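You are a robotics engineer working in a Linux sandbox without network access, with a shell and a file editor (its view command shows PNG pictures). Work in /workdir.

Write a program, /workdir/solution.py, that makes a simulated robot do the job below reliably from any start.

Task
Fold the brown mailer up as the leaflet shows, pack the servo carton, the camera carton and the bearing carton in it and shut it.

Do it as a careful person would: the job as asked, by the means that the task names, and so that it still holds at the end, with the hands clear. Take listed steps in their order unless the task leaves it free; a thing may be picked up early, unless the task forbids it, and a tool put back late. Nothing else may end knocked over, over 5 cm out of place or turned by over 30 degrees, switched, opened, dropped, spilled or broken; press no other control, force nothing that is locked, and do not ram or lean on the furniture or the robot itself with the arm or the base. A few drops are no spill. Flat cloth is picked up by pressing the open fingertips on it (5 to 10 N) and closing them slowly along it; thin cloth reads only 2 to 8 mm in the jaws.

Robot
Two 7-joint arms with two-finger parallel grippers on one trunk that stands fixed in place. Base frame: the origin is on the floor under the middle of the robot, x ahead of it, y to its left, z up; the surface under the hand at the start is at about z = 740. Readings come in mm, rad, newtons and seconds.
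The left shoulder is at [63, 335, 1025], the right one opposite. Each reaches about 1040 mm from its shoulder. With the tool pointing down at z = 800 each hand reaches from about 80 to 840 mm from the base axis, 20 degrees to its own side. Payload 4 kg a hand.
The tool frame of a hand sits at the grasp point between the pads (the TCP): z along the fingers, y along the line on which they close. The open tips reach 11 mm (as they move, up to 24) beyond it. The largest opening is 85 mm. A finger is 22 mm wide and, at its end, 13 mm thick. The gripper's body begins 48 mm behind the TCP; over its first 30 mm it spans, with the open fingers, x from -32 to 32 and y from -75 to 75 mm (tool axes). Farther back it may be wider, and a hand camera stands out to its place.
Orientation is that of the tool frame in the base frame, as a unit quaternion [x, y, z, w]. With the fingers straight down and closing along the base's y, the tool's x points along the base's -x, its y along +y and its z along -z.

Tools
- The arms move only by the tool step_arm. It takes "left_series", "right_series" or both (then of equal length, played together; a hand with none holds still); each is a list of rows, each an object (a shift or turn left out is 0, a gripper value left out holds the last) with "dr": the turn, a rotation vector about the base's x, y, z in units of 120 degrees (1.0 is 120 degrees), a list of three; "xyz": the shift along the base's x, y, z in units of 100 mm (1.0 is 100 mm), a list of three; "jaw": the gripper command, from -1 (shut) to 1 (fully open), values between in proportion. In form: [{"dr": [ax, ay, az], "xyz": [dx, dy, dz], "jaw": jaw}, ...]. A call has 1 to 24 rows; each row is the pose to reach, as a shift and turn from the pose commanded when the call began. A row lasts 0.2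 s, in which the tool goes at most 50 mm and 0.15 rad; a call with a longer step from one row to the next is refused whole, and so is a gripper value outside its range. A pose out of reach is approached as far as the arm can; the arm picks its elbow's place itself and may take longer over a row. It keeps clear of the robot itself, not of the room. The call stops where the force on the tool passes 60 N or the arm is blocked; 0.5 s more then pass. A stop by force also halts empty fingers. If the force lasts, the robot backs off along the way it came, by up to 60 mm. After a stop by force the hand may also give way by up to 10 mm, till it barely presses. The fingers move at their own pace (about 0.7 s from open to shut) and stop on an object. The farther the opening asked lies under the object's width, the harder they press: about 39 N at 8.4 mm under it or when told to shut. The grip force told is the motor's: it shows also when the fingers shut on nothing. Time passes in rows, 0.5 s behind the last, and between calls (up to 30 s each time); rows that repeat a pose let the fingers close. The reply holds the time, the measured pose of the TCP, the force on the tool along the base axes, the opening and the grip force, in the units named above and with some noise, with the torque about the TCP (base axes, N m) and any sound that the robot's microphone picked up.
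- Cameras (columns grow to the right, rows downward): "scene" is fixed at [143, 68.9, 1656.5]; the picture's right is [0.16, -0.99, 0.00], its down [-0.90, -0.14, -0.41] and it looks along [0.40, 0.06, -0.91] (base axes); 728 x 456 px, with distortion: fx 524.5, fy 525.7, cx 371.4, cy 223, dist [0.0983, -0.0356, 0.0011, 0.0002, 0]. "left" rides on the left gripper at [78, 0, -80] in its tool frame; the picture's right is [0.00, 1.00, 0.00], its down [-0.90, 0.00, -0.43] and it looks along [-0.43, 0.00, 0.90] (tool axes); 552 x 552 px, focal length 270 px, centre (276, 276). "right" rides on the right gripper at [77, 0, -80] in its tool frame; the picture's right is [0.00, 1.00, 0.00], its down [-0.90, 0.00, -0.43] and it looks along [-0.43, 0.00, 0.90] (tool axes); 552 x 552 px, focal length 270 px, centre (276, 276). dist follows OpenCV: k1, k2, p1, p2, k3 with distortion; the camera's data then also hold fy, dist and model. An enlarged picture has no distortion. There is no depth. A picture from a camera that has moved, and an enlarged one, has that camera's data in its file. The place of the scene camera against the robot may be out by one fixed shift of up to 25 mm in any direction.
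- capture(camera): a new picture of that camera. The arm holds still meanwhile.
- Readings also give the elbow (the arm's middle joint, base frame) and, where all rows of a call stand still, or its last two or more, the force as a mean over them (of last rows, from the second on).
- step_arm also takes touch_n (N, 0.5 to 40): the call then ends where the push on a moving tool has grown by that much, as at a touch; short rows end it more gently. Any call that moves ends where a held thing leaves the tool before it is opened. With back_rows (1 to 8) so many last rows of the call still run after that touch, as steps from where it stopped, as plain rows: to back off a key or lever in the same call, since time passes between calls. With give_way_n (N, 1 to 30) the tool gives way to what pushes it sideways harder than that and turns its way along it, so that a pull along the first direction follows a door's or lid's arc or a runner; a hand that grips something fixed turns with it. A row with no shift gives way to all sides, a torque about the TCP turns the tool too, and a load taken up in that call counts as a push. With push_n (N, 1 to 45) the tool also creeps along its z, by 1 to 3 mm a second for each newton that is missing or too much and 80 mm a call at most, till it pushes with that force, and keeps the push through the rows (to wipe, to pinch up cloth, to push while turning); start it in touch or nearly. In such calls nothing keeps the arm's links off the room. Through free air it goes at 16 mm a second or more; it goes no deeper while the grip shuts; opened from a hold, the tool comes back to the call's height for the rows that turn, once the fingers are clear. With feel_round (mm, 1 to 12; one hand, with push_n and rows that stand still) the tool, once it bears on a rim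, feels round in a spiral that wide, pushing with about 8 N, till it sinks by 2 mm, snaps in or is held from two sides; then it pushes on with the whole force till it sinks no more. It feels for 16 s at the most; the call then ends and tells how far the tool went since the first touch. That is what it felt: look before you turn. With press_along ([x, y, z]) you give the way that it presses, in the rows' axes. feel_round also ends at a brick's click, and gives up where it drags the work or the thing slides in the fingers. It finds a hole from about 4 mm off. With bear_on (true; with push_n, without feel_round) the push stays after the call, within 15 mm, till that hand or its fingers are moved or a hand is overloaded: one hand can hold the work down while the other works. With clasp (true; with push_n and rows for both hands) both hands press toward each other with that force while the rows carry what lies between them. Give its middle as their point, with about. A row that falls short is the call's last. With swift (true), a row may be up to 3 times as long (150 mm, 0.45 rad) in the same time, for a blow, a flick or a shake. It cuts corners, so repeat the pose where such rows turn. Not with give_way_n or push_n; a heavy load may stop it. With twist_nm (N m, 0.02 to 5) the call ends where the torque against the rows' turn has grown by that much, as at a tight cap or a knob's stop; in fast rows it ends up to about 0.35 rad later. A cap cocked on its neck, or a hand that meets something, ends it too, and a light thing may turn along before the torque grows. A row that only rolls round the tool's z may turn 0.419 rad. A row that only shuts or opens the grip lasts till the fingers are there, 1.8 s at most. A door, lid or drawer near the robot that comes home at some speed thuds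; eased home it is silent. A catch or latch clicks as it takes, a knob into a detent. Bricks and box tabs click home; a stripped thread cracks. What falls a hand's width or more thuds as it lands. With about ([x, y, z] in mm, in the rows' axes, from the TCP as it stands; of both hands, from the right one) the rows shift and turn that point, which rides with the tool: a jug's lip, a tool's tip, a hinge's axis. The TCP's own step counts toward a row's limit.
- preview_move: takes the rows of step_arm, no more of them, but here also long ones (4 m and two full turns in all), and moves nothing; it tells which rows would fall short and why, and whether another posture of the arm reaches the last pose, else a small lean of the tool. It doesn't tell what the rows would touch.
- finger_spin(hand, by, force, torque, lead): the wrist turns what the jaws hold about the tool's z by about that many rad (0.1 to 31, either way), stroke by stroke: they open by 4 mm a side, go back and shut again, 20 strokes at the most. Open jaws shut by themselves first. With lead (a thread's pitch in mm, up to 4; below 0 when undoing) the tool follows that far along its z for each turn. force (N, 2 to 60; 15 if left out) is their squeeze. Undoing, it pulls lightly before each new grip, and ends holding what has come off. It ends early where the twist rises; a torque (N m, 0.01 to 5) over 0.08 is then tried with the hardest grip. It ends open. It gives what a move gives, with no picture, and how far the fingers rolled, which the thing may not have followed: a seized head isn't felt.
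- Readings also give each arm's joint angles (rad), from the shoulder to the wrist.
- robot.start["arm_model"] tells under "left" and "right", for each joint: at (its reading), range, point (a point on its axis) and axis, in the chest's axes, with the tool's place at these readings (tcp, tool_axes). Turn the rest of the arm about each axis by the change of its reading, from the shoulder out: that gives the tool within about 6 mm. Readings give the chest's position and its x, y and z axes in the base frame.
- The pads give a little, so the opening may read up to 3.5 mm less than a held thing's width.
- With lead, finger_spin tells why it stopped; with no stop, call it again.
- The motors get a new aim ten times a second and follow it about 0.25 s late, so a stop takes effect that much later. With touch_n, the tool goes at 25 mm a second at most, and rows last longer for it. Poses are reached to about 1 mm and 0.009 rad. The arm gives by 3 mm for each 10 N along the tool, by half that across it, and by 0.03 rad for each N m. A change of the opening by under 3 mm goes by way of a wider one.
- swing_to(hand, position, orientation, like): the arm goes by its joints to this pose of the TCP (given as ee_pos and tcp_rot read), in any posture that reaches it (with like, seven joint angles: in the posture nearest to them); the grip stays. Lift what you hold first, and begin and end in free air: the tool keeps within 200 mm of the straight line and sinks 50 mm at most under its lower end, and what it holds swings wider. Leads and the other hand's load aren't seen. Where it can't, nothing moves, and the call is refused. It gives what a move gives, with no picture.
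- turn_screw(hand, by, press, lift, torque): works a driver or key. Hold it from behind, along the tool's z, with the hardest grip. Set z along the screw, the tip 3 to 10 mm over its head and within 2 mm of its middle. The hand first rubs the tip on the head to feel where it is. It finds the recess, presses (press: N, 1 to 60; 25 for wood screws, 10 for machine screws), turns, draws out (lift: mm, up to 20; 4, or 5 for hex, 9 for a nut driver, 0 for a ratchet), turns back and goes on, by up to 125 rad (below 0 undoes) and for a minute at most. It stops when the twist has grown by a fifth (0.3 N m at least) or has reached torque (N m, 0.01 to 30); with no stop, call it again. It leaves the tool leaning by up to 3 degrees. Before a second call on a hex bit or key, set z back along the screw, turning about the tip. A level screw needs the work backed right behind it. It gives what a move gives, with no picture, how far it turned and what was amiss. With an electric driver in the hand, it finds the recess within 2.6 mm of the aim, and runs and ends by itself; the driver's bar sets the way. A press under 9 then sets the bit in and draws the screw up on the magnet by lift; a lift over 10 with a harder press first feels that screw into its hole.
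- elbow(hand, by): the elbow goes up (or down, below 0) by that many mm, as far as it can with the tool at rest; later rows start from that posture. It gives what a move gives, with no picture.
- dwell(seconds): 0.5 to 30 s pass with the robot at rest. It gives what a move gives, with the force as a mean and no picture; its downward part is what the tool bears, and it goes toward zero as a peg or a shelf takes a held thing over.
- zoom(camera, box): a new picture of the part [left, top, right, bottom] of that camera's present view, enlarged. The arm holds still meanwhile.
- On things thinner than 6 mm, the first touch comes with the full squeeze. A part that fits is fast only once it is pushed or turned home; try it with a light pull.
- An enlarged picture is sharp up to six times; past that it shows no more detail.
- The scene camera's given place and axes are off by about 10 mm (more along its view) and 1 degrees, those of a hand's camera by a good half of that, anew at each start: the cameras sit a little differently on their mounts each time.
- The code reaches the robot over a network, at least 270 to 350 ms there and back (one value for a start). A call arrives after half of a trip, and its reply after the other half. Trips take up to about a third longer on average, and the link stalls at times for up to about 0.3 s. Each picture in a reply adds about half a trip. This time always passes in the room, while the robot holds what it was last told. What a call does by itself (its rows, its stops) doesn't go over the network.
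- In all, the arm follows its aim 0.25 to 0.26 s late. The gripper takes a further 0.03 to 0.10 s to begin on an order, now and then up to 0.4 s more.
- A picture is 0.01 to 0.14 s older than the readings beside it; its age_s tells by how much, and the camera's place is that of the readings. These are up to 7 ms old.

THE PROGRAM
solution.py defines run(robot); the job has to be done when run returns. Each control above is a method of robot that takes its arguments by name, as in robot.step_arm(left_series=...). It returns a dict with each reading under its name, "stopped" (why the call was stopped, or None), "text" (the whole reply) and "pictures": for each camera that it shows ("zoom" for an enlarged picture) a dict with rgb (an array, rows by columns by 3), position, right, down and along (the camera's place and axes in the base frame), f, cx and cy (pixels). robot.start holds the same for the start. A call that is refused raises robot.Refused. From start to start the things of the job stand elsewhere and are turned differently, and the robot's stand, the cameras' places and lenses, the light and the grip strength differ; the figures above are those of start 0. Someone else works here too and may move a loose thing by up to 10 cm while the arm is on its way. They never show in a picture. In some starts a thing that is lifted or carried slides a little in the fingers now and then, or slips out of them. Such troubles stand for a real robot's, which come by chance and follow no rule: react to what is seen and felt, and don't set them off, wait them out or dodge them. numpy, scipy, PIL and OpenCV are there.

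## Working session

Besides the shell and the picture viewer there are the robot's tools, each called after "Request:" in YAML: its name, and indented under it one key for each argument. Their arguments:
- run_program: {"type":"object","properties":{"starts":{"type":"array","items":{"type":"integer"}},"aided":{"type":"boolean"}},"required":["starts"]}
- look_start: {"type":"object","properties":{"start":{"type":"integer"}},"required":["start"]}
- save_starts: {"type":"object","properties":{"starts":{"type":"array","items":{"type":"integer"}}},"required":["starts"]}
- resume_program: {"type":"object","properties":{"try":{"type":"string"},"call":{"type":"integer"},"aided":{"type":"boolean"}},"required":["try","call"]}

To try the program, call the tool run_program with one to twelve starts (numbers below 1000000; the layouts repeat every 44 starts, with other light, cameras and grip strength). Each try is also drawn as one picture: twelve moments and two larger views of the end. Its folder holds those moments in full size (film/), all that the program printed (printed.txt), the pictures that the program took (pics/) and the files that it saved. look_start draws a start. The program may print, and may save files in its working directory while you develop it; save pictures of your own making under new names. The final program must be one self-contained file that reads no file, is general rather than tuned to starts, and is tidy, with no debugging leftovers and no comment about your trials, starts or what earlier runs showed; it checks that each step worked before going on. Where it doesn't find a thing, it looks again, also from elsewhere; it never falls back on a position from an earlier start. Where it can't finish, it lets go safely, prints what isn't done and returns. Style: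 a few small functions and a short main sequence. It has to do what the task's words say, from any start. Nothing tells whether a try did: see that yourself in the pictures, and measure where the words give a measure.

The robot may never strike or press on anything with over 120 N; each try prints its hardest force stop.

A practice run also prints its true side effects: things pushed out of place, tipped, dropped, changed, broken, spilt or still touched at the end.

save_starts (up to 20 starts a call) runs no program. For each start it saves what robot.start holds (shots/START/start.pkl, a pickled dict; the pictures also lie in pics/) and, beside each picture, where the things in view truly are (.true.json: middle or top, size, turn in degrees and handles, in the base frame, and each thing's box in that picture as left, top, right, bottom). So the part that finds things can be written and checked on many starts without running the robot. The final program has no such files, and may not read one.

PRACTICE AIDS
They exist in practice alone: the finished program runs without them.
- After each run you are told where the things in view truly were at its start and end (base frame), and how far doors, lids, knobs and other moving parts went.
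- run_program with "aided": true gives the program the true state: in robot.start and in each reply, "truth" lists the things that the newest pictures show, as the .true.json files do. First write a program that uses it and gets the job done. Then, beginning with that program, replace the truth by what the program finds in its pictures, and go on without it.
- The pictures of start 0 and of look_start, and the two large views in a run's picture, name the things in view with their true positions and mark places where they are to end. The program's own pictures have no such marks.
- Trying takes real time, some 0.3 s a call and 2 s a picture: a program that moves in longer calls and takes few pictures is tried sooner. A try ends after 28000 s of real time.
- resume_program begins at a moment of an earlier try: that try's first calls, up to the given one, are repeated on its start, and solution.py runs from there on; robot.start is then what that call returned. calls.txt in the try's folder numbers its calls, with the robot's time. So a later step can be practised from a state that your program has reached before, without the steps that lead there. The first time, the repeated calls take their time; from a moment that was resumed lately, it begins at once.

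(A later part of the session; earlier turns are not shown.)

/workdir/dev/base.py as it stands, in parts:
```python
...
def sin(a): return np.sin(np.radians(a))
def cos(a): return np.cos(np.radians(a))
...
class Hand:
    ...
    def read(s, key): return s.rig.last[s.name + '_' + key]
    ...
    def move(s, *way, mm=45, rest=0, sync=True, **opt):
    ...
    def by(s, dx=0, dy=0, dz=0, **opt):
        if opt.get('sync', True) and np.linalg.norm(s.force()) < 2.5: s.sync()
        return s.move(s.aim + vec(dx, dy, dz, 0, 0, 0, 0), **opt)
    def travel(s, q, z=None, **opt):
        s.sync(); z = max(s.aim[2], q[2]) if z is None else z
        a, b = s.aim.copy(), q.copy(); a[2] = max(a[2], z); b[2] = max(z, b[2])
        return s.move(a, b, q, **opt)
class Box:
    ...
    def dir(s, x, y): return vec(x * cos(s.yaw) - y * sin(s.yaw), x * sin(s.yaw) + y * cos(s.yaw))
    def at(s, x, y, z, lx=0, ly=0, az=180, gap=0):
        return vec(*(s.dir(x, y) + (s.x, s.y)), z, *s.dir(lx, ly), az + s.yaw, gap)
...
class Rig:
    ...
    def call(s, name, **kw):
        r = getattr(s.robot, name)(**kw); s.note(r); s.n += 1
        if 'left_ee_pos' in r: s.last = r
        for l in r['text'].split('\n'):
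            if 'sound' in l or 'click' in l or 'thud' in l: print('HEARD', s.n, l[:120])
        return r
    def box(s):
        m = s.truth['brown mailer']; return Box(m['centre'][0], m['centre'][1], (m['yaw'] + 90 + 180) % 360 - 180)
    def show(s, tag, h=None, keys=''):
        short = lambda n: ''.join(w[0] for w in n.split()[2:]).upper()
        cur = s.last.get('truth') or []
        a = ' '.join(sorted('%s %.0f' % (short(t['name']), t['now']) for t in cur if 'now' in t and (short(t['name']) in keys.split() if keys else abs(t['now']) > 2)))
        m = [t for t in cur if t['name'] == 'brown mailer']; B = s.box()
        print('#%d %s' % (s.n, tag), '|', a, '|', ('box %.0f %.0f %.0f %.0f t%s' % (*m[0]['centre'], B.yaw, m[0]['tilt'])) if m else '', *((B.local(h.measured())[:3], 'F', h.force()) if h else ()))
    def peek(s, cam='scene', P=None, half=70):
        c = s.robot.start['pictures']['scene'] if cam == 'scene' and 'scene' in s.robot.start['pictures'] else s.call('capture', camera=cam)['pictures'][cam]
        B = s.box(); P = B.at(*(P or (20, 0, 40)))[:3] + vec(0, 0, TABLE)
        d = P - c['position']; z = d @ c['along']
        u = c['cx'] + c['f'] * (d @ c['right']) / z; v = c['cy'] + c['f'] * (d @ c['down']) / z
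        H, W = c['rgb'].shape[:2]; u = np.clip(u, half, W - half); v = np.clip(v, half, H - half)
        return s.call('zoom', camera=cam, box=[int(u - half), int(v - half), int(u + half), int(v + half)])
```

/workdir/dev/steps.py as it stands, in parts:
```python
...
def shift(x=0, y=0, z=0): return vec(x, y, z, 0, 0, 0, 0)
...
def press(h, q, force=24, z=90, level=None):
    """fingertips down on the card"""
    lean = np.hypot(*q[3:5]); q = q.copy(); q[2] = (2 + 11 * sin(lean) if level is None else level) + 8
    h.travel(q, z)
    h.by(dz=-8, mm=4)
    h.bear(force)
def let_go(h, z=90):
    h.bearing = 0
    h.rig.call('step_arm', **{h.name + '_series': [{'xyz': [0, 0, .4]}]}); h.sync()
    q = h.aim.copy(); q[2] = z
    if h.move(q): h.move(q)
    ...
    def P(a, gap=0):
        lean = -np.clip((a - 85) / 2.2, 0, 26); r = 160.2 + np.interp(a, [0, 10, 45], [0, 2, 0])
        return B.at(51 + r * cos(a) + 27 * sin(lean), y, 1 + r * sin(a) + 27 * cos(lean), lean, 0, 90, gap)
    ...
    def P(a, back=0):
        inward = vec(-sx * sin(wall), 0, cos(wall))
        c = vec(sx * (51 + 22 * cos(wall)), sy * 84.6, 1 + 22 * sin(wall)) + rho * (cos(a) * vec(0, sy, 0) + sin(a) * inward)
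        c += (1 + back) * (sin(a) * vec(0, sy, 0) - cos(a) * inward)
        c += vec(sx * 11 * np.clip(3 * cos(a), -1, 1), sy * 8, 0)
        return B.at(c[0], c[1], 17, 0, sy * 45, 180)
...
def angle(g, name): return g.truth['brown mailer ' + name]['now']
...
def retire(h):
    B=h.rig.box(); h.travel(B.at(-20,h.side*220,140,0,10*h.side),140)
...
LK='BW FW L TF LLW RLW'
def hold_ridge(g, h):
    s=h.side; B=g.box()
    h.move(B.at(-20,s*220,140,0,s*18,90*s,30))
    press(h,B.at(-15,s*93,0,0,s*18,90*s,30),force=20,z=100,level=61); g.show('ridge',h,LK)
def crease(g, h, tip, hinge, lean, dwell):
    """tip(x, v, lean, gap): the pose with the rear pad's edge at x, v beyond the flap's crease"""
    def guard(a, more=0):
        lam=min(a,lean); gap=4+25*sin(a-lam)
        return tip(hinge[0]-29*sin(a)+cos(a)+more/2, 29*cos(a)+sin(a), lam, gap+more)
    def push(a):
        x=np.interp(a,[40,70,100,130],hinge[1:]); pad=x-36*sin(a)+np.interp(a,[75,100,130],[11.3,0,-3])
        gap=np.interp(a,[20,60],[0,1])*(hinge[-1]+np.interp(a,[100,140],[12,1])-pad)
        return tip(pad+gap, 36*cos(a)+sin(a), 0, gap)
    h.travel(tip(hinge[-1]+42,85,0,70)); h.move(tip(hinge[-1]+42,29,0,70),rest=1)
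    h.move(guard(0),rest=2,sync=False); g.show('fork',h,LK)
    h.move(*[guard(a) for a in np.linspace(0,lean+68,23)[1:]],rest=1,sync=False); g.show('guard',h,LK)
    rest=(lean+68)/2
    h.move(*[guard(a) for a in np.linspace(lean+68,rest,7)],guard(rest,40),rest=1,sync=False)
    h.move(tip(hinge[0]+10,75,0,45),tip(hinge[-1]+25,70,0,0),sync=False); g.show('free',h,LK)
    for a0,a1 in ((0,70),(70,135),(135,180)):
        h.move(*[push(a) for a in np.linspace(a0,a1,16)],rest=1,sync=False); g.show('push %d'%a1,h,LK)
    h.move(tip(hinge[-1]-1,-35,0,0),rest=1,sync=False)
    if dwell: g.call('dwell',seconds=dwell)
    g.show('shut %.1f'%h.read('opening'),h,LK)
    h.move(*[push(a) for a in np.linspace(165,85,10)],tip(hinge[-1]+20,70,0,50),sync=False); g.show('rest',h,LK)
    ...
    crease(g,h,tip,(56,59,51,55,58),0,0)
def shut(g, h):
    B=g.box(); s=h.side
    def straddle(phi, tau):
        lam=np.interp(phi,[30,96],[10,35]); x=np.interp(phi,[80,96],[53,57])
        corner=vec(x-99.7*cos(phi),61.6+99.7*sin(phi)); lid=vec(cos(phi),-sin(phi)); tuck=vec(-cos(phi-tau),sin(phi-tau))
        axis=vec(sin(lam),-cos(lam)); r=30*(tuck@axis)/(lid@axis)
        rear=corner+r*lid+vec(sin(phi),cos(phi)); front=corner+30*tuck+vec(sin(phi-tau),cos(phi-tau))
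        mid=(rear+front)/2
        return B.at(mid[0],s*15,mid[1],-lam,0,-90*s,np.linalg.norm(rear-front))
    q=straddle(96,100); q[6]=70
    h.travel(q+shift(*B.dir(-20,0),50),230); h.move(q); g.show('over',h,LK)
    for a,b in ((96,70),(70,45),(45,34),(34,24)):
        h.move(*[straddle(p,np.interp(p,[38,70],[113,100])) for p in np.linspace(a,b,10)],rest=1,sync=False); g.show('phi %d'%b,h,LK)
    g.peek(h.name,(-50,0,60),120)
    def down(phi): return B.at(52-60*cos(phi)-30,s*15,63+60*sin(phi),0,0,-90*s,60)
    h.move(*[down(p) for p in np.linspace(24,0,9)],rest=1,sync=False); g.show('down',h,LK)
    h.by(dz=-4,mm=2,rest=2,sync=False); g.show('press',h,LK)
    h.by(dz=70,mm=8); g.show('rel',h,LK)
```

Request:
run_program:
  starts: [21]
  aided: true

```text
start 21: the program ran to its end; ended at 764 s after 261 calls; force stops 0; side effects: none; picture: runs/044_start21/film.png
truly, at the start (base frame, mm): brown mailer middle [456.0, 126.0, 741.0], turned -92.0 degrees; servo carton middle [515.0, -161.0, 750.0], turned 57.0 degrees; brown mailer inside top [460.0, 126.0, 742.0], turned -92.0 degrees; camera carton middle [593.0, -195.0, 748.0], turned -164.0 degrees; bearing carton middle [414.0, -190.0, 748.0], turned 55.0 degrees; brown mailer left back ear middle [539.0, 230.0, 741.0], turned to 0.0 degrees (shut 90.0, open 0.0); brown mailer back wall middle [538.0, 124.0, 741.0], turned to -0.0 degrees (shut 90.0, open 0.0); brown mailer left outer wall middle [459.0, 244.0, 741.0], turned to -0.0 degrees (shut 90.0, open 0.0); brown mailer left wall top middle [460.0, 277.0, 741.0], turned to -0.0 degrees (shut 90.0, open 0.0); brown mailer left lid wing middle [621.0, 221.0, 741.0], turned to 0.0 degrees (shut 90.0, open 0.0); brown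 mailer lid middle [618.0, 122.0, 741.0], turned to -0.0 degrees (shut 90.0, open 0.0); blue plug middle [578.0, -385.0, 745.0], turned -90.0 degrees; brown mailer left inner wall middle [461.0, 309.0, 741.0], turned to -0.0 degrees (shut 90.0, open 0.0); brown mailer left front ear middle [379.0, 235.0, 741.0], turned to -0.0 degrees (shut 90.0, open 0.0); blue lead middle [471.0, -415.0, 742.0]; brown mailer front wall middle [375.0, 128.0, 741.0], turned to 0.0 degrees (shut 90.0, open 0.0)
truly, at the end (base frame, mm): brown mailer middle [465.0, 150.0, 741.0], turned -72.0 degrees; servo carton middle [515.0, -161.0, 750.0], turned 57.0 degrees; brown mailer inside top [468.0, 151.0, 742.0], turned -72.0 degrees; camera carton middle [593.0, -195.0, 748.0], turned -164.0 degrees; bearing carton middle [414.0, -190.0, 748.0], turned 55.0 degrees; pin cap middle [395.0, 418.0, 752.0], turned 90.0 degrees; brown mailer left wall top middle [438.0, 230.0, 802.0], turned to 84.2 degrees (shut 90.0, open 0.0); brown mailer right wall top middle [491.0, 69.0, 802.0], turned to 85.4 degrees (shut 90.0, open 0.0); brown mailer left lid wing middle [446.0, 222.0, 817.0], turned to 97.6 degrees (shut 90.0, open 0.0); brown mailer right lid wing middle [492.0, 81.0, 817.0], turned to 100.4 degrees (shut 90.0, open 0.0); pin cap middle [460.0, 418.0, 752.0], turned 90.0 degrees; brown mailer left outer wall middle [437.0, 232.0, 772.0], turned to 89.5 degrees (shut 90.0, open 0.0); brown mailer right outer wall middle [492.0, 67.0, 772.0], turned to 89.5 degrees (shut 90.0, open 0.0); brown mailer left front ear middle [409.0, 220.0, 772.0], turned to 89.4 degrees (shut 90.0, open 0.0); brown mailer right front ear middle [461.0, 60.0, 772.0], turned to 89.4 degrees (shut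 90.0, open 0.0); brown mailer left inner wall middle [439.0, 227.0, 773.0], turned to 95.0 degrees (shut 90.0, open 0.0)
truly, parts that move: brown mailer left back ear turns from 90 (shut) to 0 (open) degrees: 0 at the start, -1 to 148.1 on the way, 89.4 at the end; brown mailer back wall turns from 90 (shut) to 0 (open) degrees: -0 at the start, -0 to 91.3 on the way, 84.2 at the end; brown mailer left outer wall turns from 90 (shut) to 0 (open) degrees: -0 at the start, -0.1 to 90.5 on the way, 89.5 at the end; brown mailer left wall top turns from 90 (shut) to 0 (open) degrees: -0 at the start, -3.1 to 85.1 on the way, 84.2 at the end; brown mailer left lid wing turns from 90 (shut) to 0 (open) degrees: 0 at the start, -0.1 to 172 on the way, 97.6 at the end; brown mailer lid turns from 90 (shut) to 0 (open) degrees: -0 at the start, -0.1 to 97 on the way, 56.2 at the end; brown mailer left inner wall turns from 90 (shut) to 0 (open) degrees: -0 at the start, -0 to 125.9 on the way, 95 at the end; brown mailer left front ear turns from 90 (shut) to 0 (open) degrees: -0 at the start, -10.2 to 151.7 on the way, 89.4 at the end
```

```bash
cd /workdir; dev/lg "pre |lift |STOP|SHORT|HEARD"; dev/lg | sed -n '/FOLDED/,$p' | grep -v SHORT
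```

```text
#8 pre 5 1.5 |  | box 456 126 741 -2 t0 [-122.1  -28.7   -0.2] F [-5.2  0.   5.2]
#9 pre 11 1.5 |  | box 458 126 741 -1 t0 [-122.3  -26.7   -0.2] F [-9.5 -0.2  6.7]
#10 pre 15 1.5 |  | box 461 126 741 -1 t0 [-122.9  -27.2    0. ] F [-11.8  -1.4   7.4]
#11 pre 17 1.5 |  | box 461 126 741 -1 t0 [-122.2  -27.3   -0.2] F [-14.   -2.4   8.4]
#12 lift | FW 54 | box 464 125 741 0 t0 [-98.1 -25.9  49.4] F [-6.  -1.5  4.3]
#40 pre 5 1.5 |  | box 413 152 741 0 t0 [277.4  10.    1. ] F [ 8.8 -0.7  0.2]
#41 pre 9 3.0 |  | box 411 153 741 1 t0 [277.3   6.6   0. ] F [12.   1.7  0.3]
#42 pre 11 4.5 |  | box 411 153 741 1 t0 [277.3   6.6   0. ] F [12.8  1.2  1.3]
#43 pre 12 5.8 |  | box 411 153 741 1 t0 [277.2   6.6   0. ] F [13.6  1.3  3.5]
#44 lift | FW 85 TF 61 | box 409 153 741 1 t0 [250.3   5.6  45.1] F [3.3 0.9 0.8]
#114 pre 5 1.5 |  | box 467 145 741 12 t0 [ -24.7 -223.    -0.2] F [ 1.4 -6.   4.2]
#115 pre 11 1.5 |  | box 467 145 741 12 t0 [ -24.7 -222.9   -0.1] F [  1.2 -12.6   5.5]
#116 lift | BW 83 FW 86 L 2 LBE 87 LFE 90 RBE 88 RFE 88 RIW 54 RWT 12 | box 467 145 741 12 t0 [ -24.4 -187.1   50.5] F [-0.9 -1.5  1.5]
#133 pre 5 1.5 |  | box 468 146 741 12 t0 [-25.1 222.7  -0.1] F [-2.7 11.3  2.8]
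#134 pre 7 2.1 |  | box 468 146 741 12 t0 [-25.2 222.6  -0.1] F [-3.5 12.9  5.8]
#135 lift | BW 82 FW 86 L 2 LFE 90 LIW 56 LWT 10 RBE 88 RFE 88 ROW 42 | box 468 146 741 12 t0 [-25.4 188.5  53. ] F [-2.4  2.5  4.6]
HEARD 157 heard: click
HEARD 181 heard: click
#188 FOLDED | LFE 89 LIW 96 LOW 90 LWT 84 RFE 89 RLW 3 ROW 90 RWT 88 | box 469 146 741 12 t0
#193 ridge | BW 84 FW 86 L 2 LLW 0 RLW 3 | box 469 147 741 12 t0 [-14.7 -92.3  60.3] F [-3.6 -2.4 16.4]
#196 fork | BW 84 FW 86 L 6 LLW 0 RLW 3 TF 1 | box 469 147 741 12 t0 [ 56.9  19.2 190.2] F [ 0.2 -0.3  0. ]
#197 guard | BW 90 FW 86 L 13 LLW 0 RLW 0 TF 12 | box 469 147 741 12 t0 [ 16.8  19.5 154.9] F [ 0.3 -0.5  0.5]
#199 free | BW 90 FW 86 L 4 LLW 0 RLW 1 TF 5 | box 469 147 741 13 t0 [ 87.9  17.8 231.9] F [ 0.3 -0.4 -0.7]
#200 push 70 | BW 91 FW 86 L 14 LLW 0 RLW -4 TF 17 | box 469 147 741 13 t0 [ 50.1  18.6 174.7] F [ 0.7 -0.1  1.7]
#201 push 135 | FW 86 L 20 LLW 0 RLW -16 TF 25 | box 470 147 741 13 t0 [ 48.   19.  136.3] F [0.9 0.1 1.9]
#202 push 180 | BW 91 FW 86 L 16 LLW 0 RLW -8 TF 5 | box 469 148 741 13 t0 [ 60.9  17.5 124.9] F [ 1.3 -0.4  0. ]
#204 shut 0.2 | BW 91 FW 86 L 14 LLW 0 RLW -5 TF 5 | box 470 148 741 13 t0 [ 59.8  17.8 125.2] F [0.7 0.6 0.1]
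#205 rest | BW 91 FW 86 L 8 LLW 0 RLW -5 TF 5 | box 460 151 742 19 t0 [ 65.5   5.9 229.9] F [-0.1  0.7  0. ]
#210 fork | LLW -0 RLW -5 | box 461 151 741 19 t0 [ 54.9 111.8 104.2] F [-0.8  0.2  0.3]
#211 guard | LLW 23 RLW -5 | box 460 151 743 20 t1 [ 18.1  95.1 104.4] F [0.9 2.  1.3]
#215 free | FW 86 L 8 LLW 8 RLW -5 | box 459 151 742 21 t0 [ 87.9 148.7 104.3] F [-0.1  0.3 -0.4]
#216 push 70 | LLW 36 RLW -5 | box 458 151 745 21 t3 [ 54.  94. 106.] F [0.4 2.7 0.8]
#217 push 135 | L 4 LLW 144 RLW -5 | box 459 151 746 21 t3 [ 47.   56.1 104.3] F [-1.2  0.7  0. ]
#218 push 180 | L 3 LLW 172 RLW -5 | box 461 152 745 20 t3 [ 54.7  45.4 105.4] F [-1.9  0.8  0. ]
#219 shut 6.7 | L 3 LLW 172 RLW -5 | box 462 152 745 20 t3 [ 54.5  45.8 105.4] F [-1.1 -0.8  0. ]
#220 rest | FW 86 LLW 98 RLW -5 | box 462 152 742 20 t1 [ 53.3 151.  105.3] F [ 0.  -0.3  0.2]
#230 ridge | BW 86 FW 86 L 6 LLW 98 RLW -5 TF 5 | box 463 150 742 19 t0 [-13.9  91.8  60.9] F [-2.5 -0.6 17.9]
#234 fork | LLW 98 RLW -1 | box 464 150 742 19 t0 [  53.9 -111.6  106.3] F [-0.2 -0.1  0.2]
#235 guard | LLW 98 RLW 25 | box 463 150 743 19 t1 [ 17.3 -95.7 106.1] F [ 2.6 -1.5  0.6]
#237 free | BW 90 FW 86 L 8 LLW 98 RLW 9 | box 463 150 741 18 t0 [  87.  -152.3  105.7] F [0.7 0.2 0.3]
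#238 push 70 | LLW 98 RLW 40 | box 462 149 743 18 t2 [ 53.6 -96.3 105.8] F [ 2.4 -2.   0.2]
#239 push 135 | L 4 LLW 98 RLW 149 | box 463 149 743 18 t1 [ 47.  -56.5 105.6] F [-0.7 -2.   0.7]
#240 push 180 | L 4 LLW 98 RLW 172 TF 5 | box 463 149 742 18 t1 [ 58.8 -45.3 105.4] F [ 0.4 -0.2 -0.3]
#241 shut 7.2 | L 5 LLW 98 RLW 172 TF 5 | box 463 149 742 18 t1 [ 58.5 -45.7 105.2] F [-2.4  0.7  0.9]
#242 rest | FW 86 L 5 LLW 98 RLW 101 | box 464 149 742 18 t0 [  56.5 -151.2  105. ] F [ 0.5  0.1 -0.6]
#245 over | BW 83 FW 86 L 5 LLW 98 RLW 101 TF 5 | box 464 149 742 18 t0 [ 55.3 -15.4 171. ] F [-0.6  0.2 -0.1]
#246 phi 70 | FW 86 L 17 LLW 98 RLW 100 TF 8 | box 464 149 741 18 t0 [  6.6 -13.9 146.7] F [ 0.2 -0.2  0.8]
#247 phi 45 | FW 86 L 53 LLW 98 RLW 100 TF -18 | box 464 149 741 18 t0 [-15.2 -14.4 111.2] F [-2.2 -1.8  6. ]
#248 phi 34 | FW 86 L 70 LLW 98 RLW 100 TF -54 | box 464 149 741 18 t0 [-17.9 -14.1  93. ] F [-1.7 -1.3  3.5]
#249 phi 24 | FW 86 L 81 LLW 98 RLW 100 TF -77 | box 464 150 741 18 t0 [-16.1 -15.3  77.2] F [-1.3 -0.5  2.3]
#252 down | FW 86 L 94 LLW 98 RLW 100 TF -61 | box 464 150 741 18 t0 [-38.5 -15.1  65. ] F [-1.7 -3.4  5. ]
#253 press | FW 86 L 97 LLW 98 TF -63 | box 465 150 741 18 t0 [-39.4 -14.7  61.4] F [-1.7 -2.5  5.8]
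#254 rel | FW 86 L 56 LLW 98 RLW 100 TF -35 | box 465 150 741 18 t0 [-38.4 -14.6 128.9] F [-0.5 -0.2 -0.1]
#260 end | LFE 89 LIW 95 LLW 98 LOW 90 LWT 84 RFE 89 RLW 100 ROW 90 RWT 85 | box 465 150 741 18 t0
```

```bash
cd /workdir; python3 - <<'E'
s=open('dev/steps.py').read()
i=s.index("def crease("); j=s.index("def shut(")
s=s[:i]+'''def crease(g, h, tip, hinge, last, dwell):
    """tip(x, v, gap): the pose with the rear pad's edge at x, v beyond the flap's crease"""
    def push(a):
        x=np.interp(a,[20,45,100,130],hinge); pad=x-38*sin(a)+np.interp(a,[75,100,130],[11.3,0,-3])
        gap=np.interp(a,[20,60],[0,1])*(hinge[-1]+np.interp(a,[100,140],[12,1])-pad)
        return tip(pad+gap, 38*cos(a)+sin(a), gap)
    h.travel(tip(hinge[-1]+48,85,0)); h.move(tip(hinge[-1]+48,38,0))
    for a0,a1 in ((0,45),(45,90),(90,135),(135,last)):
        h.move(*[push(a) for a in np.linspace(a0,a1,12)],rest=1,sync=False); g.show('push %d'%a1,h,LK)
    if dwell:
        h.move(tip(hinge[-1]-1,-37,0),rest=1,sync=False); g.call('dwell',seconds=dwell)
        g.show('shut %.1f'%h.read('opening'),h,LK)
    h.move(*[push(a) for a in np.linspace(160,85,10)],tip(hinge[-1]+20,70,50),sync=False); g.show('rest',h,LK)
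def hold_lid(g, h):
    B=g.box(); s=h.side; P=lambda y,gap: B.at(57,s*y,83+(y-70)*.58,0,s*60,-90*s,gap)
    h.travel(B.at(20,s*220,170,0,s*60,-90*s,60)); h.move(P(150,60),P(68,60)); h.move(P(68,0),rest=3); g.show('lid held',h,LK)
def free_lid(g, h):
    B=g.box(); s=h.side; P=lambda y,gap: B.at(57,s*y,83+(y-70)*.58,0,s*60,-90*s,gap)
    h.move(P(68,40),rest=2); h.move(P(160,40))
def fold_tuck(g, h):
    B=g.box(); s=h.side
    tip=lambda x,v,gap: B.at(x-gap/2,s*10,161+v,0,0,-90*s,gap)
    crease(g,h,tip,(61,56,59,62),175,30)
def fold_wing(g, h):
    B=g.box(); s=h.side
    tip=lambda x,v,gap: B.at(x-gap/2,s*(83.2+v),105,0,s*60,-90*s,gap)
    h.travel(B.at(20,s*200,140,0,s*60,-90*s,0))
    crease(g,h,tip,(48,45,53,57),168,0)
'''+s[j:]
open('dev/steps.py','w').write(s)
E
cat > dev/e8.py <<'E'
def run(robot):
    g=Rig(robot); L,R=g.left,g.right
    g.call('capture',camera='scene'); g.show('FOLDED')
    if min(angle(g,'left outer wall'),angle(g,'right outer wall'))<85: return
    hold_lid(g,R); fold_tuck(g,L); free_lid(g,R); retire(L); g.peek('scene',(40,0,120),80)
    if angle(g,'tuck flap')<80: return
    hold_ridge(g,L); fold_wing(g,R); retire(R)
    let_go(L,130); retire(L); hold_ridge(g,R); fold_wing(g,L); g.show('READY')
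    shut(g,L); retire(L); let_go(R,130); retire(R); g.call('capture',camera='scene'); g.show('end'); g.peek()
E
dev/mk e8
```

```text
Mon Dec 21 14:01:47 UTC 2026
```

Request:
resume_program:
  try: "044_start21"
  call: 187
  aided: true

```text
start 21: the program ran to its end; ended at 592 s after 18 calls; force stops 0; side effects: none; picture: runs/045_start21/film.png
truly, at the start (base frame, mm): brown mailer middle [456.0, 126.0, 741.0], turned -92.0 degrees; servo carton middle [515.0, -161.0, 750.0], turned 57.0 degrees; brown mailer inside top [460.0, 126.0, 742.0], turned -92.0 degrees; camera carton middle [593.0, -195.0, 748.0], turned -164.0 degrees; bearing carton middle [414.0, -190.0, 748.0], turned 55.0 degrees; brown mailer left back ear middle [539.0, 230.0, 741.0], turned to 0.0 degrees (shut 90.0, open 0.0); brown mailer back wall middle [538.0, 124.0, 741.0], turned to -0.0 degrees (shut 90.0, open 0.0); brown mailer left outer wall middle [459.0, 244.0, 741.0], turned to -0.0 degrees (shut 90.0, open 0.0); brown mailer left wall top middle [460.0, 277.0, 741.0], turned to -0.0 degrees (shut 90.0, open 0.0); brown mailer left lid wing middle [621.0, 221.0, 741.0], turned to 0.0 degrees (shut 90.0, open 0.0); brown mailer lid middle [618.0, 122.0, 741.0], turned to -0.0 degrees (shut 90.0, open 0.0); blue plug middle [578.0, -385.0, 745.0], turned -90.0 degrees; brown mailer left inner wall middle [461.0, 309.0, 741.0], turned to -0.0 degrees (shut 90.0, open 0.0); brown mailer left front ear middle [379.0, 235.0, 741.0], turned to -0.0 degrees (shut 90.0, open 0.0); blue lead middle [471.0, -415.0, 742.0]; brown mailer front wall middle [375.0, 128.0, 741.0], turned to 0.0 degrees (shut 90.0, open 0.0)
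truly, at the end (base frame, mm): brown mailer middle [450.0, 152.0, 741.0], turned -64.0 degrees; servo carton middle [515.0, -161.0, 750.0], turned 57.0 degrees; brown mailer inside top [454.0, 153.0, 742.0], turned -64.0 degrees; camera carton middle [593.0, -195.0, 748.0], turned -164.0 degrees; bearing carton middle [414.0, -190.0, 748.0], turned 55.0 degrees; brown mailer right lid wing middle [542.0, 86.0, 852.0], turned to 11.5 degrees (shut 90.0, open 0.0); brown mailer right wall top middle [486.0, 75.0, 802.0], turned to 89.6 degrees (shut 90.0, open 0.0); brown mailer right back ear middle [515.0, 89.0, 772.0], turned to 89.4 degrees (shut 90.0, open 0.0); brown mailer left lid wing middle [460.0, 267.0, 852.0], turned to 0.5 degrees (shut 90.0, open 0.0); brown mailer right outer wall middle [488.0, 73.0, 772.0], turned to 89.5 degrees (shut 90.0, open 0.0); brown mailer right inner wall middle [485.0, 78.0, 772.0], turned to 89.7 degrees (shut 90.0, open 0.0); brown mailer right front ear middle [459.0, 62.0, 771.0], turned to 89.4 degrees (shut 90.0, open 0.0); brown mailer left wall top middle [414.0, 228.0, 802.0], turned to 83.3 degrees (shut 90.0, open 0.0); pin cap middle [395.0, 418.0, 752.0], turned 90.0 degrees; brown mailer tuck flap middle [481.0, 167.0, 908.0], turned to 77.5 degrees (shut 90.0, open 0.0); brown mailer lid middle [503.0, 177.0, 851.0], turned to 3.2 degrees (shut 90.0, open 0.0)
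truly, parts that move: brown mailer left back ear turns from 90 (shut) to 0 (open) degrees: 0 at the start, -1 to 154.2 on the way, 89.4 at the end; brown mailer back wall turns from 90 (shut) to 0 (open) degrees: -0 at the start, -0.1 to 87.4 on the way, 84.6 at the end; brown mailer left outer wall turns from 90 (shut) to 0 (open) degrees: -0 at the start, -0.1 to 90.5 on the way, 89.5 at the end; brown mailer left wall top turns from 90 (shut) to 0 (open) degrees: -0 at the start, -3.2 to 85.4 on the way, 83.3 at the end; brown mailer left lid wing turns from 90 (shut) to 0 (open) degrees: 0 at the start, 0 to 0.7 on the way, 0.5 at the end; brown mailer lid turns from 90 (shut) to 0 (open) degrees: -0 at the start, -0.2 to 15.2 on the way, 3.2 at the end; brown mailer left inner wall turns from 90 (shut) to 0 (open) degrees: -0 at the start, -0 to 127.5 on the way, 95.8 at the end; brown mailer left front ear turns from 90 (shut) to 0 (open) degrees: -0 at the start, -14.9 to 146.5 on the way, 89.4 at the end
```

```bash
cd /workdir; dev/lg
```

```text
#1 FOLDED | LFE 89 LIW 96 LOW 90 LWT 83 RFE 89 RLW 8 ROW 90 RWT 90 | box 466 146 741 13 t0
#4 lid held | BW 84 L 6 LLW 1 RLW 2 TF 0 | box 459 161 741 15 t0 [ 57.5 -86.9  82.4] F [0.2 0.1 0.1]
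#7 push 45 | BW 84 FW 87 L 7 LLW 1 RLW 15 TF 22 | box 447 143 741 28 t0 [ 70.7   8.7 188.9] F [1.1 0.  1.3]
#8 push 90 | BW 84 FW 87 L 6 LLW 1 RLW 21 TF 39 | box 443 133 741 34 t0 [ 78.8   8.  163.9] F [0.2 1.8 5.6]
#9 push 135 | BW 84 L 6 LLW 1 RLW 22 TF 64 | box 443 131 741 35 t0 [ 79.5   7.7 138.2] F [2.1 1.2 7.4]
#10 push 175 | BW 84 L 6 LLW 0 RLW 16 TF 113 | box 448 140 742 28 t1 [ 77.9  11.2 125.6] F [-3.2  1.9  6.8]
#12 shut 0.0 | BW 84 L 5 LLW 0 RLW 10 TF 130 | box 452 148 741 23 t0 [ 72.4  12.  124.8] F [-1.7  3.1  3.5]
#13 rest | BW 85 FW 86 L 5 LLW 0 RLW 11 TF 78 | box 451 148 741 24 t0 [ 69.7   9.6 231.6] F [-0.3  1.2  0. ]
```

```bash
cd /workdir; python3 - <<'E'
s=open('dev/steps.py').read()
i=s.index("def hold_ridge("); j=s.index("def crease(")
s=s[:i]+'''def hold_ridge(g, h, x=-15):
    s=h.side; B=g.box(); P=lambda x,y,z: B.at(x,s*y,z,0,s*18,90*s,30)
    h.move(P(-25,220,140)); h.move(P(-25,105,100),P(-25,93,69))
    press(h,P(x,93,0),force=20,z=69,level=61); g.show('ridge',h,LK)
'''+s[j:]
s=s.replace("crease(g,h,tip,(61,56,59,62),175,30)","crease(g,h,tip,(52,46,54,62),175,30)")
open('dev/steps.py','w').write(s)
E
cat > dev/e8.py <<'E'
def run(robot):
    g=Rig(robot); L,R=g.left,g.right
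    g.call('capture',camera='scene'); g.show('FOLDED')
    hold_ridge(g,R,4); fold_tuck(g,L)
    if angle(g,'tuck flap')<80: return
    fold_wing(g,L); retire(L)
    let_go(R,130); retire(R); hold_ridge(g,L); fold_wing(g,R); g.show('READY')
    shut(g,R); retire(R); let_go(L,130); retire(L); g.call('capture',camera='scene'); g.show('end'); g.peek()
E
dev/mk e8
```

```text
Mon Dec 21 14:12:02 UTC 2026
```

Request:
resume_program:
  try: "044_start21"
  call: 187
  aided: true

```text
start 21: the program ran to its end; ended at 724 s after 62 calls; force stops 0; side effects: none; picture: runs/046_start21/film.png
truly, at the start (base frame, mm): brown mailer middle [456.0, 126.0, 741.0], turned -92.0 degrees; servo carton middle [515.0, -161.0, 750.0], turned 57.0 degrees; brown mailer inside top [460.0, 126.0, 742.0], turned -92.0 degrees; camera carton middle [593.0, -195.0, 748.0], turned -164.0 degrees; bearing carton middle [414.0, -190.0, 748.0], turned 55.0 degrees; brown mailer left back ear middle [539.0, 230.0, 741.0], turned to 0.0 degrees (shut 90.0, open 0.0); brown mailer back wall middle [538.0, 124.0, 741.0], turned to -0.0 degrees (shut 90.0, open 0.0); brown mailer left outer wall middle [459.0, 244.0, 741.0], turned to -0.0 degrees (shut 90.0, open 0.0); brown mailer left wall top middle [460.0, 277.0, 741.0], turned to -0.0 degrees (shut 90.0, open 0.0); brown mailer left lid wing middle [621.0, 221.0, 741.0], turned to 0.0 degrees (shut 90.0, open 0.0); brown mailer lid middle [618.0, 122.0, 741.0], turned to -0.0 degrees (shut 90.0, open 0.0); blue plug middle [578.0, -385.0, 745.0], turned -90.0 degrees; brown mailer left inner wall middle [461.0, 309.0, 741.0], turned to -0.0 degrees (shut 90.0, open 0.0); brown mailer left front ear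 middle [379.0, 235.0, 741.0], turned to -0.0 degrees (shut 90.0, open 0.0); blue lead middle [471.0, -415.0, 742.0]; brown mailer front wall middle [375.0, 128.0, 741.0], turned to 0.0 degrees (shut 90.0, open 0.0)
truly, at the end (base frame, mm): brown mailer middle [471.0, 148.0, 741.0], turned -78.0 degrees; servo carton middle [515.0, -161.0, 750.0], turned 57.0 degrees; brown mailer inside top [475.0, 149.0, 742.0], turned -78.0 degrees; camera carton middle [593.0, -195.0, 748.0], turned -164.0 degrees; bearing carton middle [414.0, -190.0, 748.0], turned 55.0 degrees; pin cap middle [395.0, 418.0, 752.0], turned 90.0 degrees; brown mailer left lid wing middle [492.0, 233.0, 853.0], turned to 87.1 degrees (shut 90.0, open 0.0); brown mailer right lid wing middle [525.0, 82.0, 853.0], turned to 92.1 degrees (shut 90.0, open 0.0); pin cap middle [460.0, 418.0, 752.0], turned 90.0 degrees; brown mailer left wall top middle [453.0, 230.0, 802.0], turned to 83.2 degrees (shut 90.0, open 0.0); brown mailer right wall top middle [489.0, 65.0, 802.0], turned to 88.3 degrees (shut 90.0, open 0.0); brown mailer left outer wall middle [452.0, 233.0, 772.0], turned to 89.5 degrees (shut 90.0, open 0.0); brown mailer right outer wall middle [489.0, 63.0, 772.0], turned to 89.5 degrees (shut 90.0, open 0.0); brown mailer right front ear middle [459.0, 59.0, 771.0], turned to 89.4 degrees (shut 90.0, open 0.0); brown mailer left front ear middle [423.0, 224.0, 771.0], turned to 89.4 degrees (shut 90.0, open 0.0); brown mailer left inner wall middle [453.0, 227.0, 773.0], turned to 96.1 degrees (shut 90.0, open 0.0)
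truly, parts that move: brown mailer left back ear turns from 90 (shut) to 0 (open) degrees: 0 at the start, 0 to 90.1 on the way, 90 at the end; brown mailer back wall turns from 90 (shut) to 0 (open) degrees: -0 at the start, -0 to 87.9 on the way, 83.3 at the end; brown mailer left outer wall turns from 90 (shut) to 0 (open) degrees: -0 at the start, -0 to 90.4 on the way, 89.5 at the end; brown mailer left wall top turns from 90 (shut) to 0 (open) degrees: -0 at the start, -0 to 83.4 on the way, 83.2 at the end; brown mailer left lid wing turns from 90 (shut) to 0 (open) degrees: 0 at the start, 0 to 166 on the way, 87.1 at the end; brown mailer lid turns from 90 (shut) to 0 (open) degrees: -0 at the start, -0.8 to 16.6 on the way, 3.1 at the end; brown mailer left inner wall turns from 90 (shut) to 0 (open) degrees: -0 at the start, -0 to 96.1 on the way, 96.1 at the end; brown mailer left front ear turns from 90 (shut) to 0 (open) degrees: -0 at the start, -0 to 90.1 on the way, 89.4 at the end
```

```bash
cd /workdir; dev/lg
```

```text
#1 FOLDED | LFE 89 LIW 96 LOW 90 LWT 83 RFE 89 RLW 8 ROW 90 RWT 90 | box 466 146 741 13 t0
#7 ridge | BW 84 FW 87 L 2 LLW 1 RLW 6 TF 0 | box 467 146 741 13 t0 [  2.9 -91.   60.8] F [-3.8 -3.1 16.1]
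#10 push 45 | BW 84 FW 87 L 15 LLW 1 RLW -10 TF 31 | box 467 147 741 13 t0 [ 43.8   8.9 189.6] F [0.2 0.3 1.7]
#11 push 90 | BW 84 FW 87 L 17 LLW 1 RLW -12 TF 73 | box 467 147 741 13 t0 [ 46.1   8.5 163.4] F [-0.1  0.7  3.6]
#12 push 135 | BW 84 FW 87 L 7 LLW 1 RLW -2 TF 135 | box 467 147 741 13 t0 [ 47.4   9.3 135.7] F [-0.8  0.5  3.2]
#13 push 175 | BW 84 FW 87 L 4 LLW 0 RLW -2 TF 172 | box 468 147 741 13 t0 [ 58.2   9.2 124.8] F [-1.1  0.   2.7]
#15 shut 7.2 | BW 84 FW 86 L 6 LLW 0 RLW -2 TF 172 | box 470 148 741 13 t0 [ 57.    8.9 124.7] F [-2.6 -0.6  1.4]
#16 rest | BW 84 FW 86 L 5 LLW 0 RLW -2 TF 104 | box 470 148 741 13 t0 [ 53.4   8.6 232. ] F [-0.3 -0.1 -0.3]
#20 push 45 | LLW 52 RLW -4 | box 470 149 741 13 t0 [ 40.7 110.9 105.6] F [-0.1  2.1  0.7]
#21 push 90 | LLW 89 RLW -2 | box 470 149 741 13 t0 [ 42.4  84.3 105. ] F [-0.4  0.2  0. ]
#22 push 135 | L 5 LLW 130 RLW -2 TF 104 | box 470 149 742 13 t0 [ 42.5  56.9 105.1] F [ 1.2  1.1 -0.2]
#23 push 168 | L 6 LLW 166 RLW -3 TF 104 | box 470 149 743 13 t1 [ 51.1  46.5 105.3] F [0.2 1.8 0. ]
#24 rest | BW 85 L 3 LLW 87 RLW -2 | box 470 149 741 13 t0 [ 50.9 152.  105.7] F [ 1.1 -0.3 -0.3]
#35 ridge | BW 85 FW 86 L 3 LLW 87 RLW -2 TF 104 | box 470 149 741 13 t0 [-14.6  91.8  60.4] F [-3.   0.1 17.4]
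#39 push 45 | LLW 87 RLW 33 | box 469 148 743 12 t1 [  45.2 -109.   105.5] F [ 1.2 -1.3 -0.4]
#40 push 90 | LLW 87 RLW 84 | box 469 148 744 12 t2 [ 46.9 -82.9 104.7] F [ 0.7 -0.5 -0.1]
#41 push 135 | L 2 LLW 87 RLW 145 | box 469 148 743 12 t1 [ 45.5 -55.7 104.5] F [-0.2 -1.  -0.8]
#42 push 168 | L 0 LLW 87 RLW 169 TF 104 | box 470 148 742 12 t1 [ 52.9 -44.5 104.5] F [-0.2 -0.6  0. ]
#43 rest | FW 86 L 3 LLW 87 RLW 92 | box 470 148 742 12 t0 [  55.3 -151.1  104.5] F [1.  0.1 0. ]
#43 READY | FW 86 L 3 LBE 90 LFE 90 LIW 96 LLW 87 LOW 90 LWT 83 RBE 89 RLW 92 RWT 88 | box 470 148 742 12 t0
#45 over | BW 88 FW 86 L 3 LLW 87 RLW 92 TF 117 | box 470 148 741 12 t0 [ 54.4 -15.1 170.6] F [-0.6 -0.5  0.5]
#46 phi 70 | FW 86 L 6 LLW 87 RLW 92 TF 104 | box 470 148 742 12 t0 [  6. -15. 147.] F [0.6 0.4 0. ]
#47 phi 45 | FW 86 L 2 LLW 87 RLW 92 TF 125 | box 470 148 741 12 t0 [-14.4 -15.1 110.2] F [ 0.   0.4 -0.1]
#48 phi 34 | FW 86 L 3 LLW 87 RLW 92 TF 134 | box 470 148 741 12 t0 [-16.5 -15.   92.8] F [-0.4 -0.6  1.5]
#49 phi 24 | FW 86 L 2 LLW 87 RLW 92 TF 148 | box 471 148 741 12 t0 [-15.  -14.7  76.9] F [-0.4 -1.1  0.9]
#52 down | FW 86 LLW 87 RLW 92 | box 471 148 742 12 t0 [-38.7 -15.   63.4] F [ 0.2 -2.5  1.7]
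#53 press | FW 86 LLW 87 RLW 92 | box 471 148 742 12 t0 [-38.1 -14.4  60.8] F [ 0.1 -2.6  3.1]
#54 rel | BW 83 FW 86 L -1 LLW 87 RLW 92 TF 65 | box 471 148 742 12 t0 [-38.6 -14.6 128.8] F [-1.2  0.5 -0.2]
#60 end | LFE 89 LIW 96 LLW 87 LOW 90 LWT 83 RFE 89 RIW 91 RLW 92 ROW 90 RWT 88 | box 471 148 741 12 t0
```

```bash
cd /workdir; python3 - <<'E'
s=open('dev/steps.py').read()
i=s.index("def shut(")
s=s[:i]+'''def shut(g, h):
    B=g.box(); s=h.side
    def fork(phi):
        r=99.7-np.interp(phi,[35,96],[52,24])
        x,z=55-r*cos(phi)+sin(phi),61.6+r*sin(phi)+cos(phi)
        x-=np.interp(phi,[70,90],[0,-3])
        front=np.interp(phi,[26,36,42,52],[-38,-34,-30,-55]); gap=min(x-front,76) if phi<52 else 76
        return B.at(x-gap/2,s*15,z,0,0,-90*s,gap)
    q=fork(96)+shift(*B.dir(14,0)); q[6]=85
    h.travel(q+shift(z=45),185); h.move(q); g.show('over',h,LK)
    for a,b in ((96,70),(70,52),(52,40),(40,33),(33,24)):
        h.move(*[fork(p) for p in np.linspace(a,b,10)],rest=1,sync=False); g.show('phi %d'%b,h,LK)
    def down(phi): return B.at(55-50*cos(phi)-38,s*15,63+50*sin(phi),0,0,-90*s,76)
    h.move(*[down(p) for p in np.linspace(24,0,9)],rest=1,sync=False); g.show('down',h,LK)
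    h.move(down(0)+shift(*B.dir(-35,0)),mm=6,sync=False); g.show('slide',h,LK)
    h.by(dz=-5,mm=2,rest=2,sync=False); g.show('press',h,LK)
    g.call('dwell',seconds=3)
    for _ in range(3): h.by(dz=12,mm=4,sync=False); g.show('rel',h,LK)
    h.by(dz=50)
'''
open('dev/steps.py','w').write(s)
E
cat > dev/e8.py <<'E'
def run(robot):
    g=Rig(robot); L,R=g.left,g.right
    g.call('capture',camera='scene'); g.show('READY'); L.bearing=20
    shut(g,R); retire(R); let_go(L,130); retire(L); g.call('capture',camera='scene'); g.show('end'); g.peek()
E
dev/mk e8
```

```text
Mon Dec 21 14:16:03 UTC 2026
```

Request:
resume_program:
  try: "046_start21"
  call: 230
  aided: true

```text
start 21: the program ran to its end; ended at 733 s after 24 calls; force stops 0; side effects: none; picture: runs/047_start21/film.png
truly, at the start (base frame, mm): brown mailer middle [456.0, 126.0, 741.0], turned -92.0 degrees; servo carton middle [515.0, -161.0, 750.0], turned 57.0 degrees; brown mailer inside top [460.0, 126.0, 742.0], turned -92.0 degrees; camera carton middle [593.0, -195.0, 748.0], turned -164.0 degrees; bearing carton middle [414.0, -190.0, 748.0], turned 55.0 degrees; brown mailer left back ear middle [539.0, 230.0, 741.0], turned to 0.0 degrees (shut 90.0, open 0.0); brown mailer back wall middle [538.0, 124.0, 741.0], turned to -0.0 degrees (shut 90.0, open 0.0); brown mailer left outer wall middle [459.0, 244.0, 741.0], turned to -0.0 degrees (shut 90.0, open 0.0); brown mailer left wall top middle [460.0, 277.0, 741.0], turned to -0.0 degrees (shut 90.0, open 0.0); brown mailer left lid wing middle [621.0, 221.0, 741.0], turned to 0.0 degrees (shut 90.0, open 0.0); brown mailer lid middle [618.0, 122.0, 741.0], turned to -0.0 degrees (shut 90.0, open 0.0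); blue plug middle [578.0, -385.0, 745.0], turned -90.0 degrees; brown mailer left inner wall middle [461.0, 309.0, 741.0], turned to -0.0 degrees (shut 90.0, open 0.0); brown mailer left front ear middle [379.0, 235.0, 741.0], turned to -0.0 degrees (shut 90.0, open 0.0); blue lead middle [471.0, -415.0, 742.0]; brown mailer front wall middle [375.0, 128.0, 741.0], turned to 0.0 degrees (shut 90.0, open 0.0)
truly, at the end (base frame, mm): brown mailer middle [471.0, 147.0, 741.0], turned -78.0 degrees; servo carton middle [515.0, -161.0, 750.0], turned 57.0 degrees; brown mailer inside top [475.0, 148.0, 742.0], turned -78.0 degrees; camera carton middle [593.0, -195.0, 748.0], turned -164.0 degrees; bearing carton middle [414.0, -190.0, 748.0], turned 55.0 degrees; pin cap middle [395.0, 418.0, 752.0], turned 90.0 degrees; pin cap middle [460.0, 418.0, 752.0], turned 90.0 degrees; brown mailer right wall top middle [489.0, 65.0, 802.0], turned to 87.6 degrees (shut 90.0, open 0.0); brown mailer left wall top middle [454.0, 230.0, 802.0], turned to 83.1 degrees (shut 90.0, open 0.0); brown mailer left lid wing middle [451.0, 222.0, 810.0], turned to 88.3 degrees (shut 90.0, open 0.0); brown mailer right lid wing middle [483.0, 71.0, 810.0], turned to 90.5 degrees (shut 90.0, open 0.0); brown mailer right outer wall middle [489.0, 62.0, 772.0], turned to 89.6 degrees (shut 90.0, open 0.0); brown mailer left outer wall middle [453.0, 233.0, 772.0], turned to 89.6 degrees (shut 90.0, open 0.0); brown mailer right front ear middle [459.0, 58.0, 771.0], turned to 89.4 degrees (shut 90.0, open 0.0); brown mailer left front ear middle [424.0, 223.0, 771.0], turned to 89.4 degrees (shut 90.0, open 0.0); brown mailer right inner wall middle [488.0, 68.0, 773.0], turned to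 91.7 degrees (shut 90.0, open 0.0)
truly, parts that move: brown mailer left back ear turns from 90 (shut) to 0 (open) degrees: 0 at the start, 0 to 90.6 on the way, 89.5 at the end; brown mailer back wall turns from 90 (shut) to 0 (open) degrees: -0 at the start, -0 to 91.3 on the way, 91.3 at the end; brown mailer left outer wall turns from 90 (shut) to 0 (open) degrees: -0 at the start, -0 to 90.4 on the way, 89.6 at the end; brown mailer left wall top turns from 90 (shut) to 0 (open) degrees: -0 at the start, -0 to 83.4 on the way, 83.1 at the end; brown mailer left lid wing turns from 90 (shut) to 0 (open) degrees: 0 at the start, 0 to 167 on the way, 88.3 at the end; brown mailer lid turns from 90 (shut) to 0 (open) degrees: -0 at the start, -0 to 92.4 on the way, 56.7 at the end; brown mailer left inner wall turns from 90 (shut) to 0 (open) degrees: -0 at the start, -0 to 96.2 on the way, 96.2 at the end; brown mailer left front ear turns from 90 (shut) to 0 (open) degrees: -0 at the start, -0 to 90.6 on the way, 89.4 at the end
```

```bash
cd /workdir; dev/lg
```

```text
#1 READY | FW 86 L 3 LBE 91 LFE 90 LIW 96 LLW 88 LOW 90 LWT 83 RBE 89 RLW 91 RWT 88 | box 472 148 741 12 t0
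#3 over | BW 87 L 3 LLW 88 RLW 90 TF 104 | box 472 148 741 12 t0 [ 42.1 -14.5 135.9] F [ 0.4 -0.1  0. ]
#4 phi 70 | FW 86 L 14 LLW 88 RLW 90 TF 104 | box 472 148 741 12 t0 [ -4.3 -14.8 122. ] F [ 1.4 -0.1  1.4]
#5 phi 52 | FW 86 L 31 LLW 88 RLW 90 TF 104 | box 472 148 741 12 t0 [-17.1 -15.  106.4] F [1.5 0.1 2.7]
#6 phi 40 | FW 86 L 43 LLW 89 RLW 90 TF 123 | box 471 148 741 12 t0 [ -5.1 -14.7  94.9] F [2.3 2.  1.2]
#7 phi 33 | FW 86 L 48 LLW 89 RLW 90 TF 119 | box 471 147 741 12 t0 [ -8.  -14.2  90.4] F [ 0.4 -0.3  3.2]
#8 phi 24 | FW 86 L 58 LLW 89 RLW 90 TF 118 | box 471 147 741 12 t0 [-12.6 -14.3  83.6] F [-0.3  0.5  5.5]
#9 down | FW 86 L 86 LLW 89 RLW 90 TF 103 | box 471 147 741 12 t0 [-32.3 -14.2  65.2] F [ 0.7 -2.4  5. ]
#10 slide | FW 86 L 89 LLW 89 TF 103 | box 471 147 741 12 t0 [-66.4 -14.1  62.1] F [-0.6  0.1  2.3]
#11 press | FW 86 L 92 LLW 89 TF 103 | box 471 147 741 12 t0 [-66.4 -14.3  58.2] F [0.2 0.  2.1]
#13 rel | FW 86 L 84 LLW 89 RLW 90 TF 103 | box 471 147 741 12 t0 [-66.5 -14.4  69.4] F [ 0.  -0.4  0.7]
#14 rel | FW 86 L 76 LLW 89 RLW 90 TF 103 | box 471 147 741 12 t0 [-66.7 -14.4  81. ] F [0.5 0.8 1.5]
#15 rel | FW 86 L 68 LLW 89 RLW 90 TF 103 | box 471 147 741 12 t0 [-67.4 -14.5  92.6] F [ 0.1 -0.4  0.2]
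#22 end | LFE 89 LIW 96 LLW 88 LOW 90 LWT 83 RFE 89 RIW 92 RLW 90 ROW 90 RWT 88 | box 471 147 741 12 t0
```

```bash
cd /workdir; python3 - <<'E'
s=open('dev/steps.py').read()
s=s.replace("crease(g,h,tip,(52,46,54,62),175,30)","crease(g,h,tip,(50,42,47,60),112,0)")
s=s.replace("for a0,a1 in ((0,45),(45,90),(90,135),(135,last)):","for a0,a1 in ((0,45),(45,90),(90,last)):")
s=s.replace("np.linspace(a0,a1,12)],rest=1,sync=False); g.show('push %d'","np.linspace(a0,a1,int(a1-a0)//4)],rest=1,sync=False); g.show('push %d'")
s=s.replace("np.linspace(160,85,10)],tip(hinge[-1]+20,70,50)","np.linspace(last-8,last*.45,10)],tip(hinge[-1]+20,80,50)")
i=s.index("def shut(")
s=s[:i]+'''def shut(g, h):
    B=g.box(); s=h.side; P=lambda x,z,gap: B.at(x,s*15,z,0,0,-90*s,gap)
    def shove(phi): return P(55-88*cos(phi)+12.3,62+88*sin(phi),0)
    def fork(phi,tau,rho):
        front=55-99.7*cos(phi)-rho*cos(phi-tau)+sin(phi-tau); z=61.6+99.7*sin(phi)+rho*sin(phi-tau)+cos(phi-tau)
        rear=55-((z-61.6)*cos(phi)-1)/sin(phi)
        return P((front+rear)/2,z,rear-front)
    h.travel(shove(96)+shift(*B.dir(16,0)),225); g.show('behind',h,LK)
    h.move(*[shove(p) for p in np.linspace(96,43,14)],P(-24,121.5,0),rest=1,sync=False); g.show('shoved',h,LK)
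    h.move(fork(45,60,40),rest=3,sync=False); g.show('fork',h,LK)
    keys=[(45,60,40),(42,80,36),(39,100,32),(37,112,30),(30,113,30),(23,112,30)]
    for a,b in zip(keys,keys[1:]):
        h.move(*[fork(*k) for k in np.linspace(a,b,6)[1:]],rest=1,sync=False); g.show(b,h,LK)
    def down(phi): return P(55-52*cos(phi)-38,63+52*sin(phi),76)
    h.move(*[down(p) for p in np.linspace(23,0,9)],rest=1,sync=False); g.show('down',h,LK)
    h.by(dz=12,mm=4,sync=False); g.show('rel',h,LK)
    h.by(dz=30); g.show('rel',h,LK)
    h.move(P(-30,105,30),P(-30,75,30)); h.move(P(-30,59,30),mm=3,rest=1); g.show('press',h,LK)
    g.call('dwell',seconds=20)
    for _ in range(2): h.by(dz=10,mm=3,sync=False); g.show('rel',h,LK)
    h.by(dz=50); g.call('dwell',seconds=20); g.show('later',h,LK)
'''
open('dev/steps.py','w').write(s)
E
cat > dev/e8.py <<'E'
def run(robot):
    g=Rig(robot); L,R=g.left,g.right
    g.call('capture',camera='scene'); g.show('FOLDED')
    hold_ridge(g,R,4); fold_tuck(g,L)
    fold_wing(g,L); retire(L)
    let_go(R,130); retire(R); hold_ridge(g,L); fold_wing(g,R); g.show('READY')
    shut(g,R); retire(R); let_go(L,130); retire(L); g.call('capture',camera='scene'); g.show('end'); g.peek()
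E
dev/mk e8
```

```text
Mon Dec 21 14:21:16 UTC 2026
```

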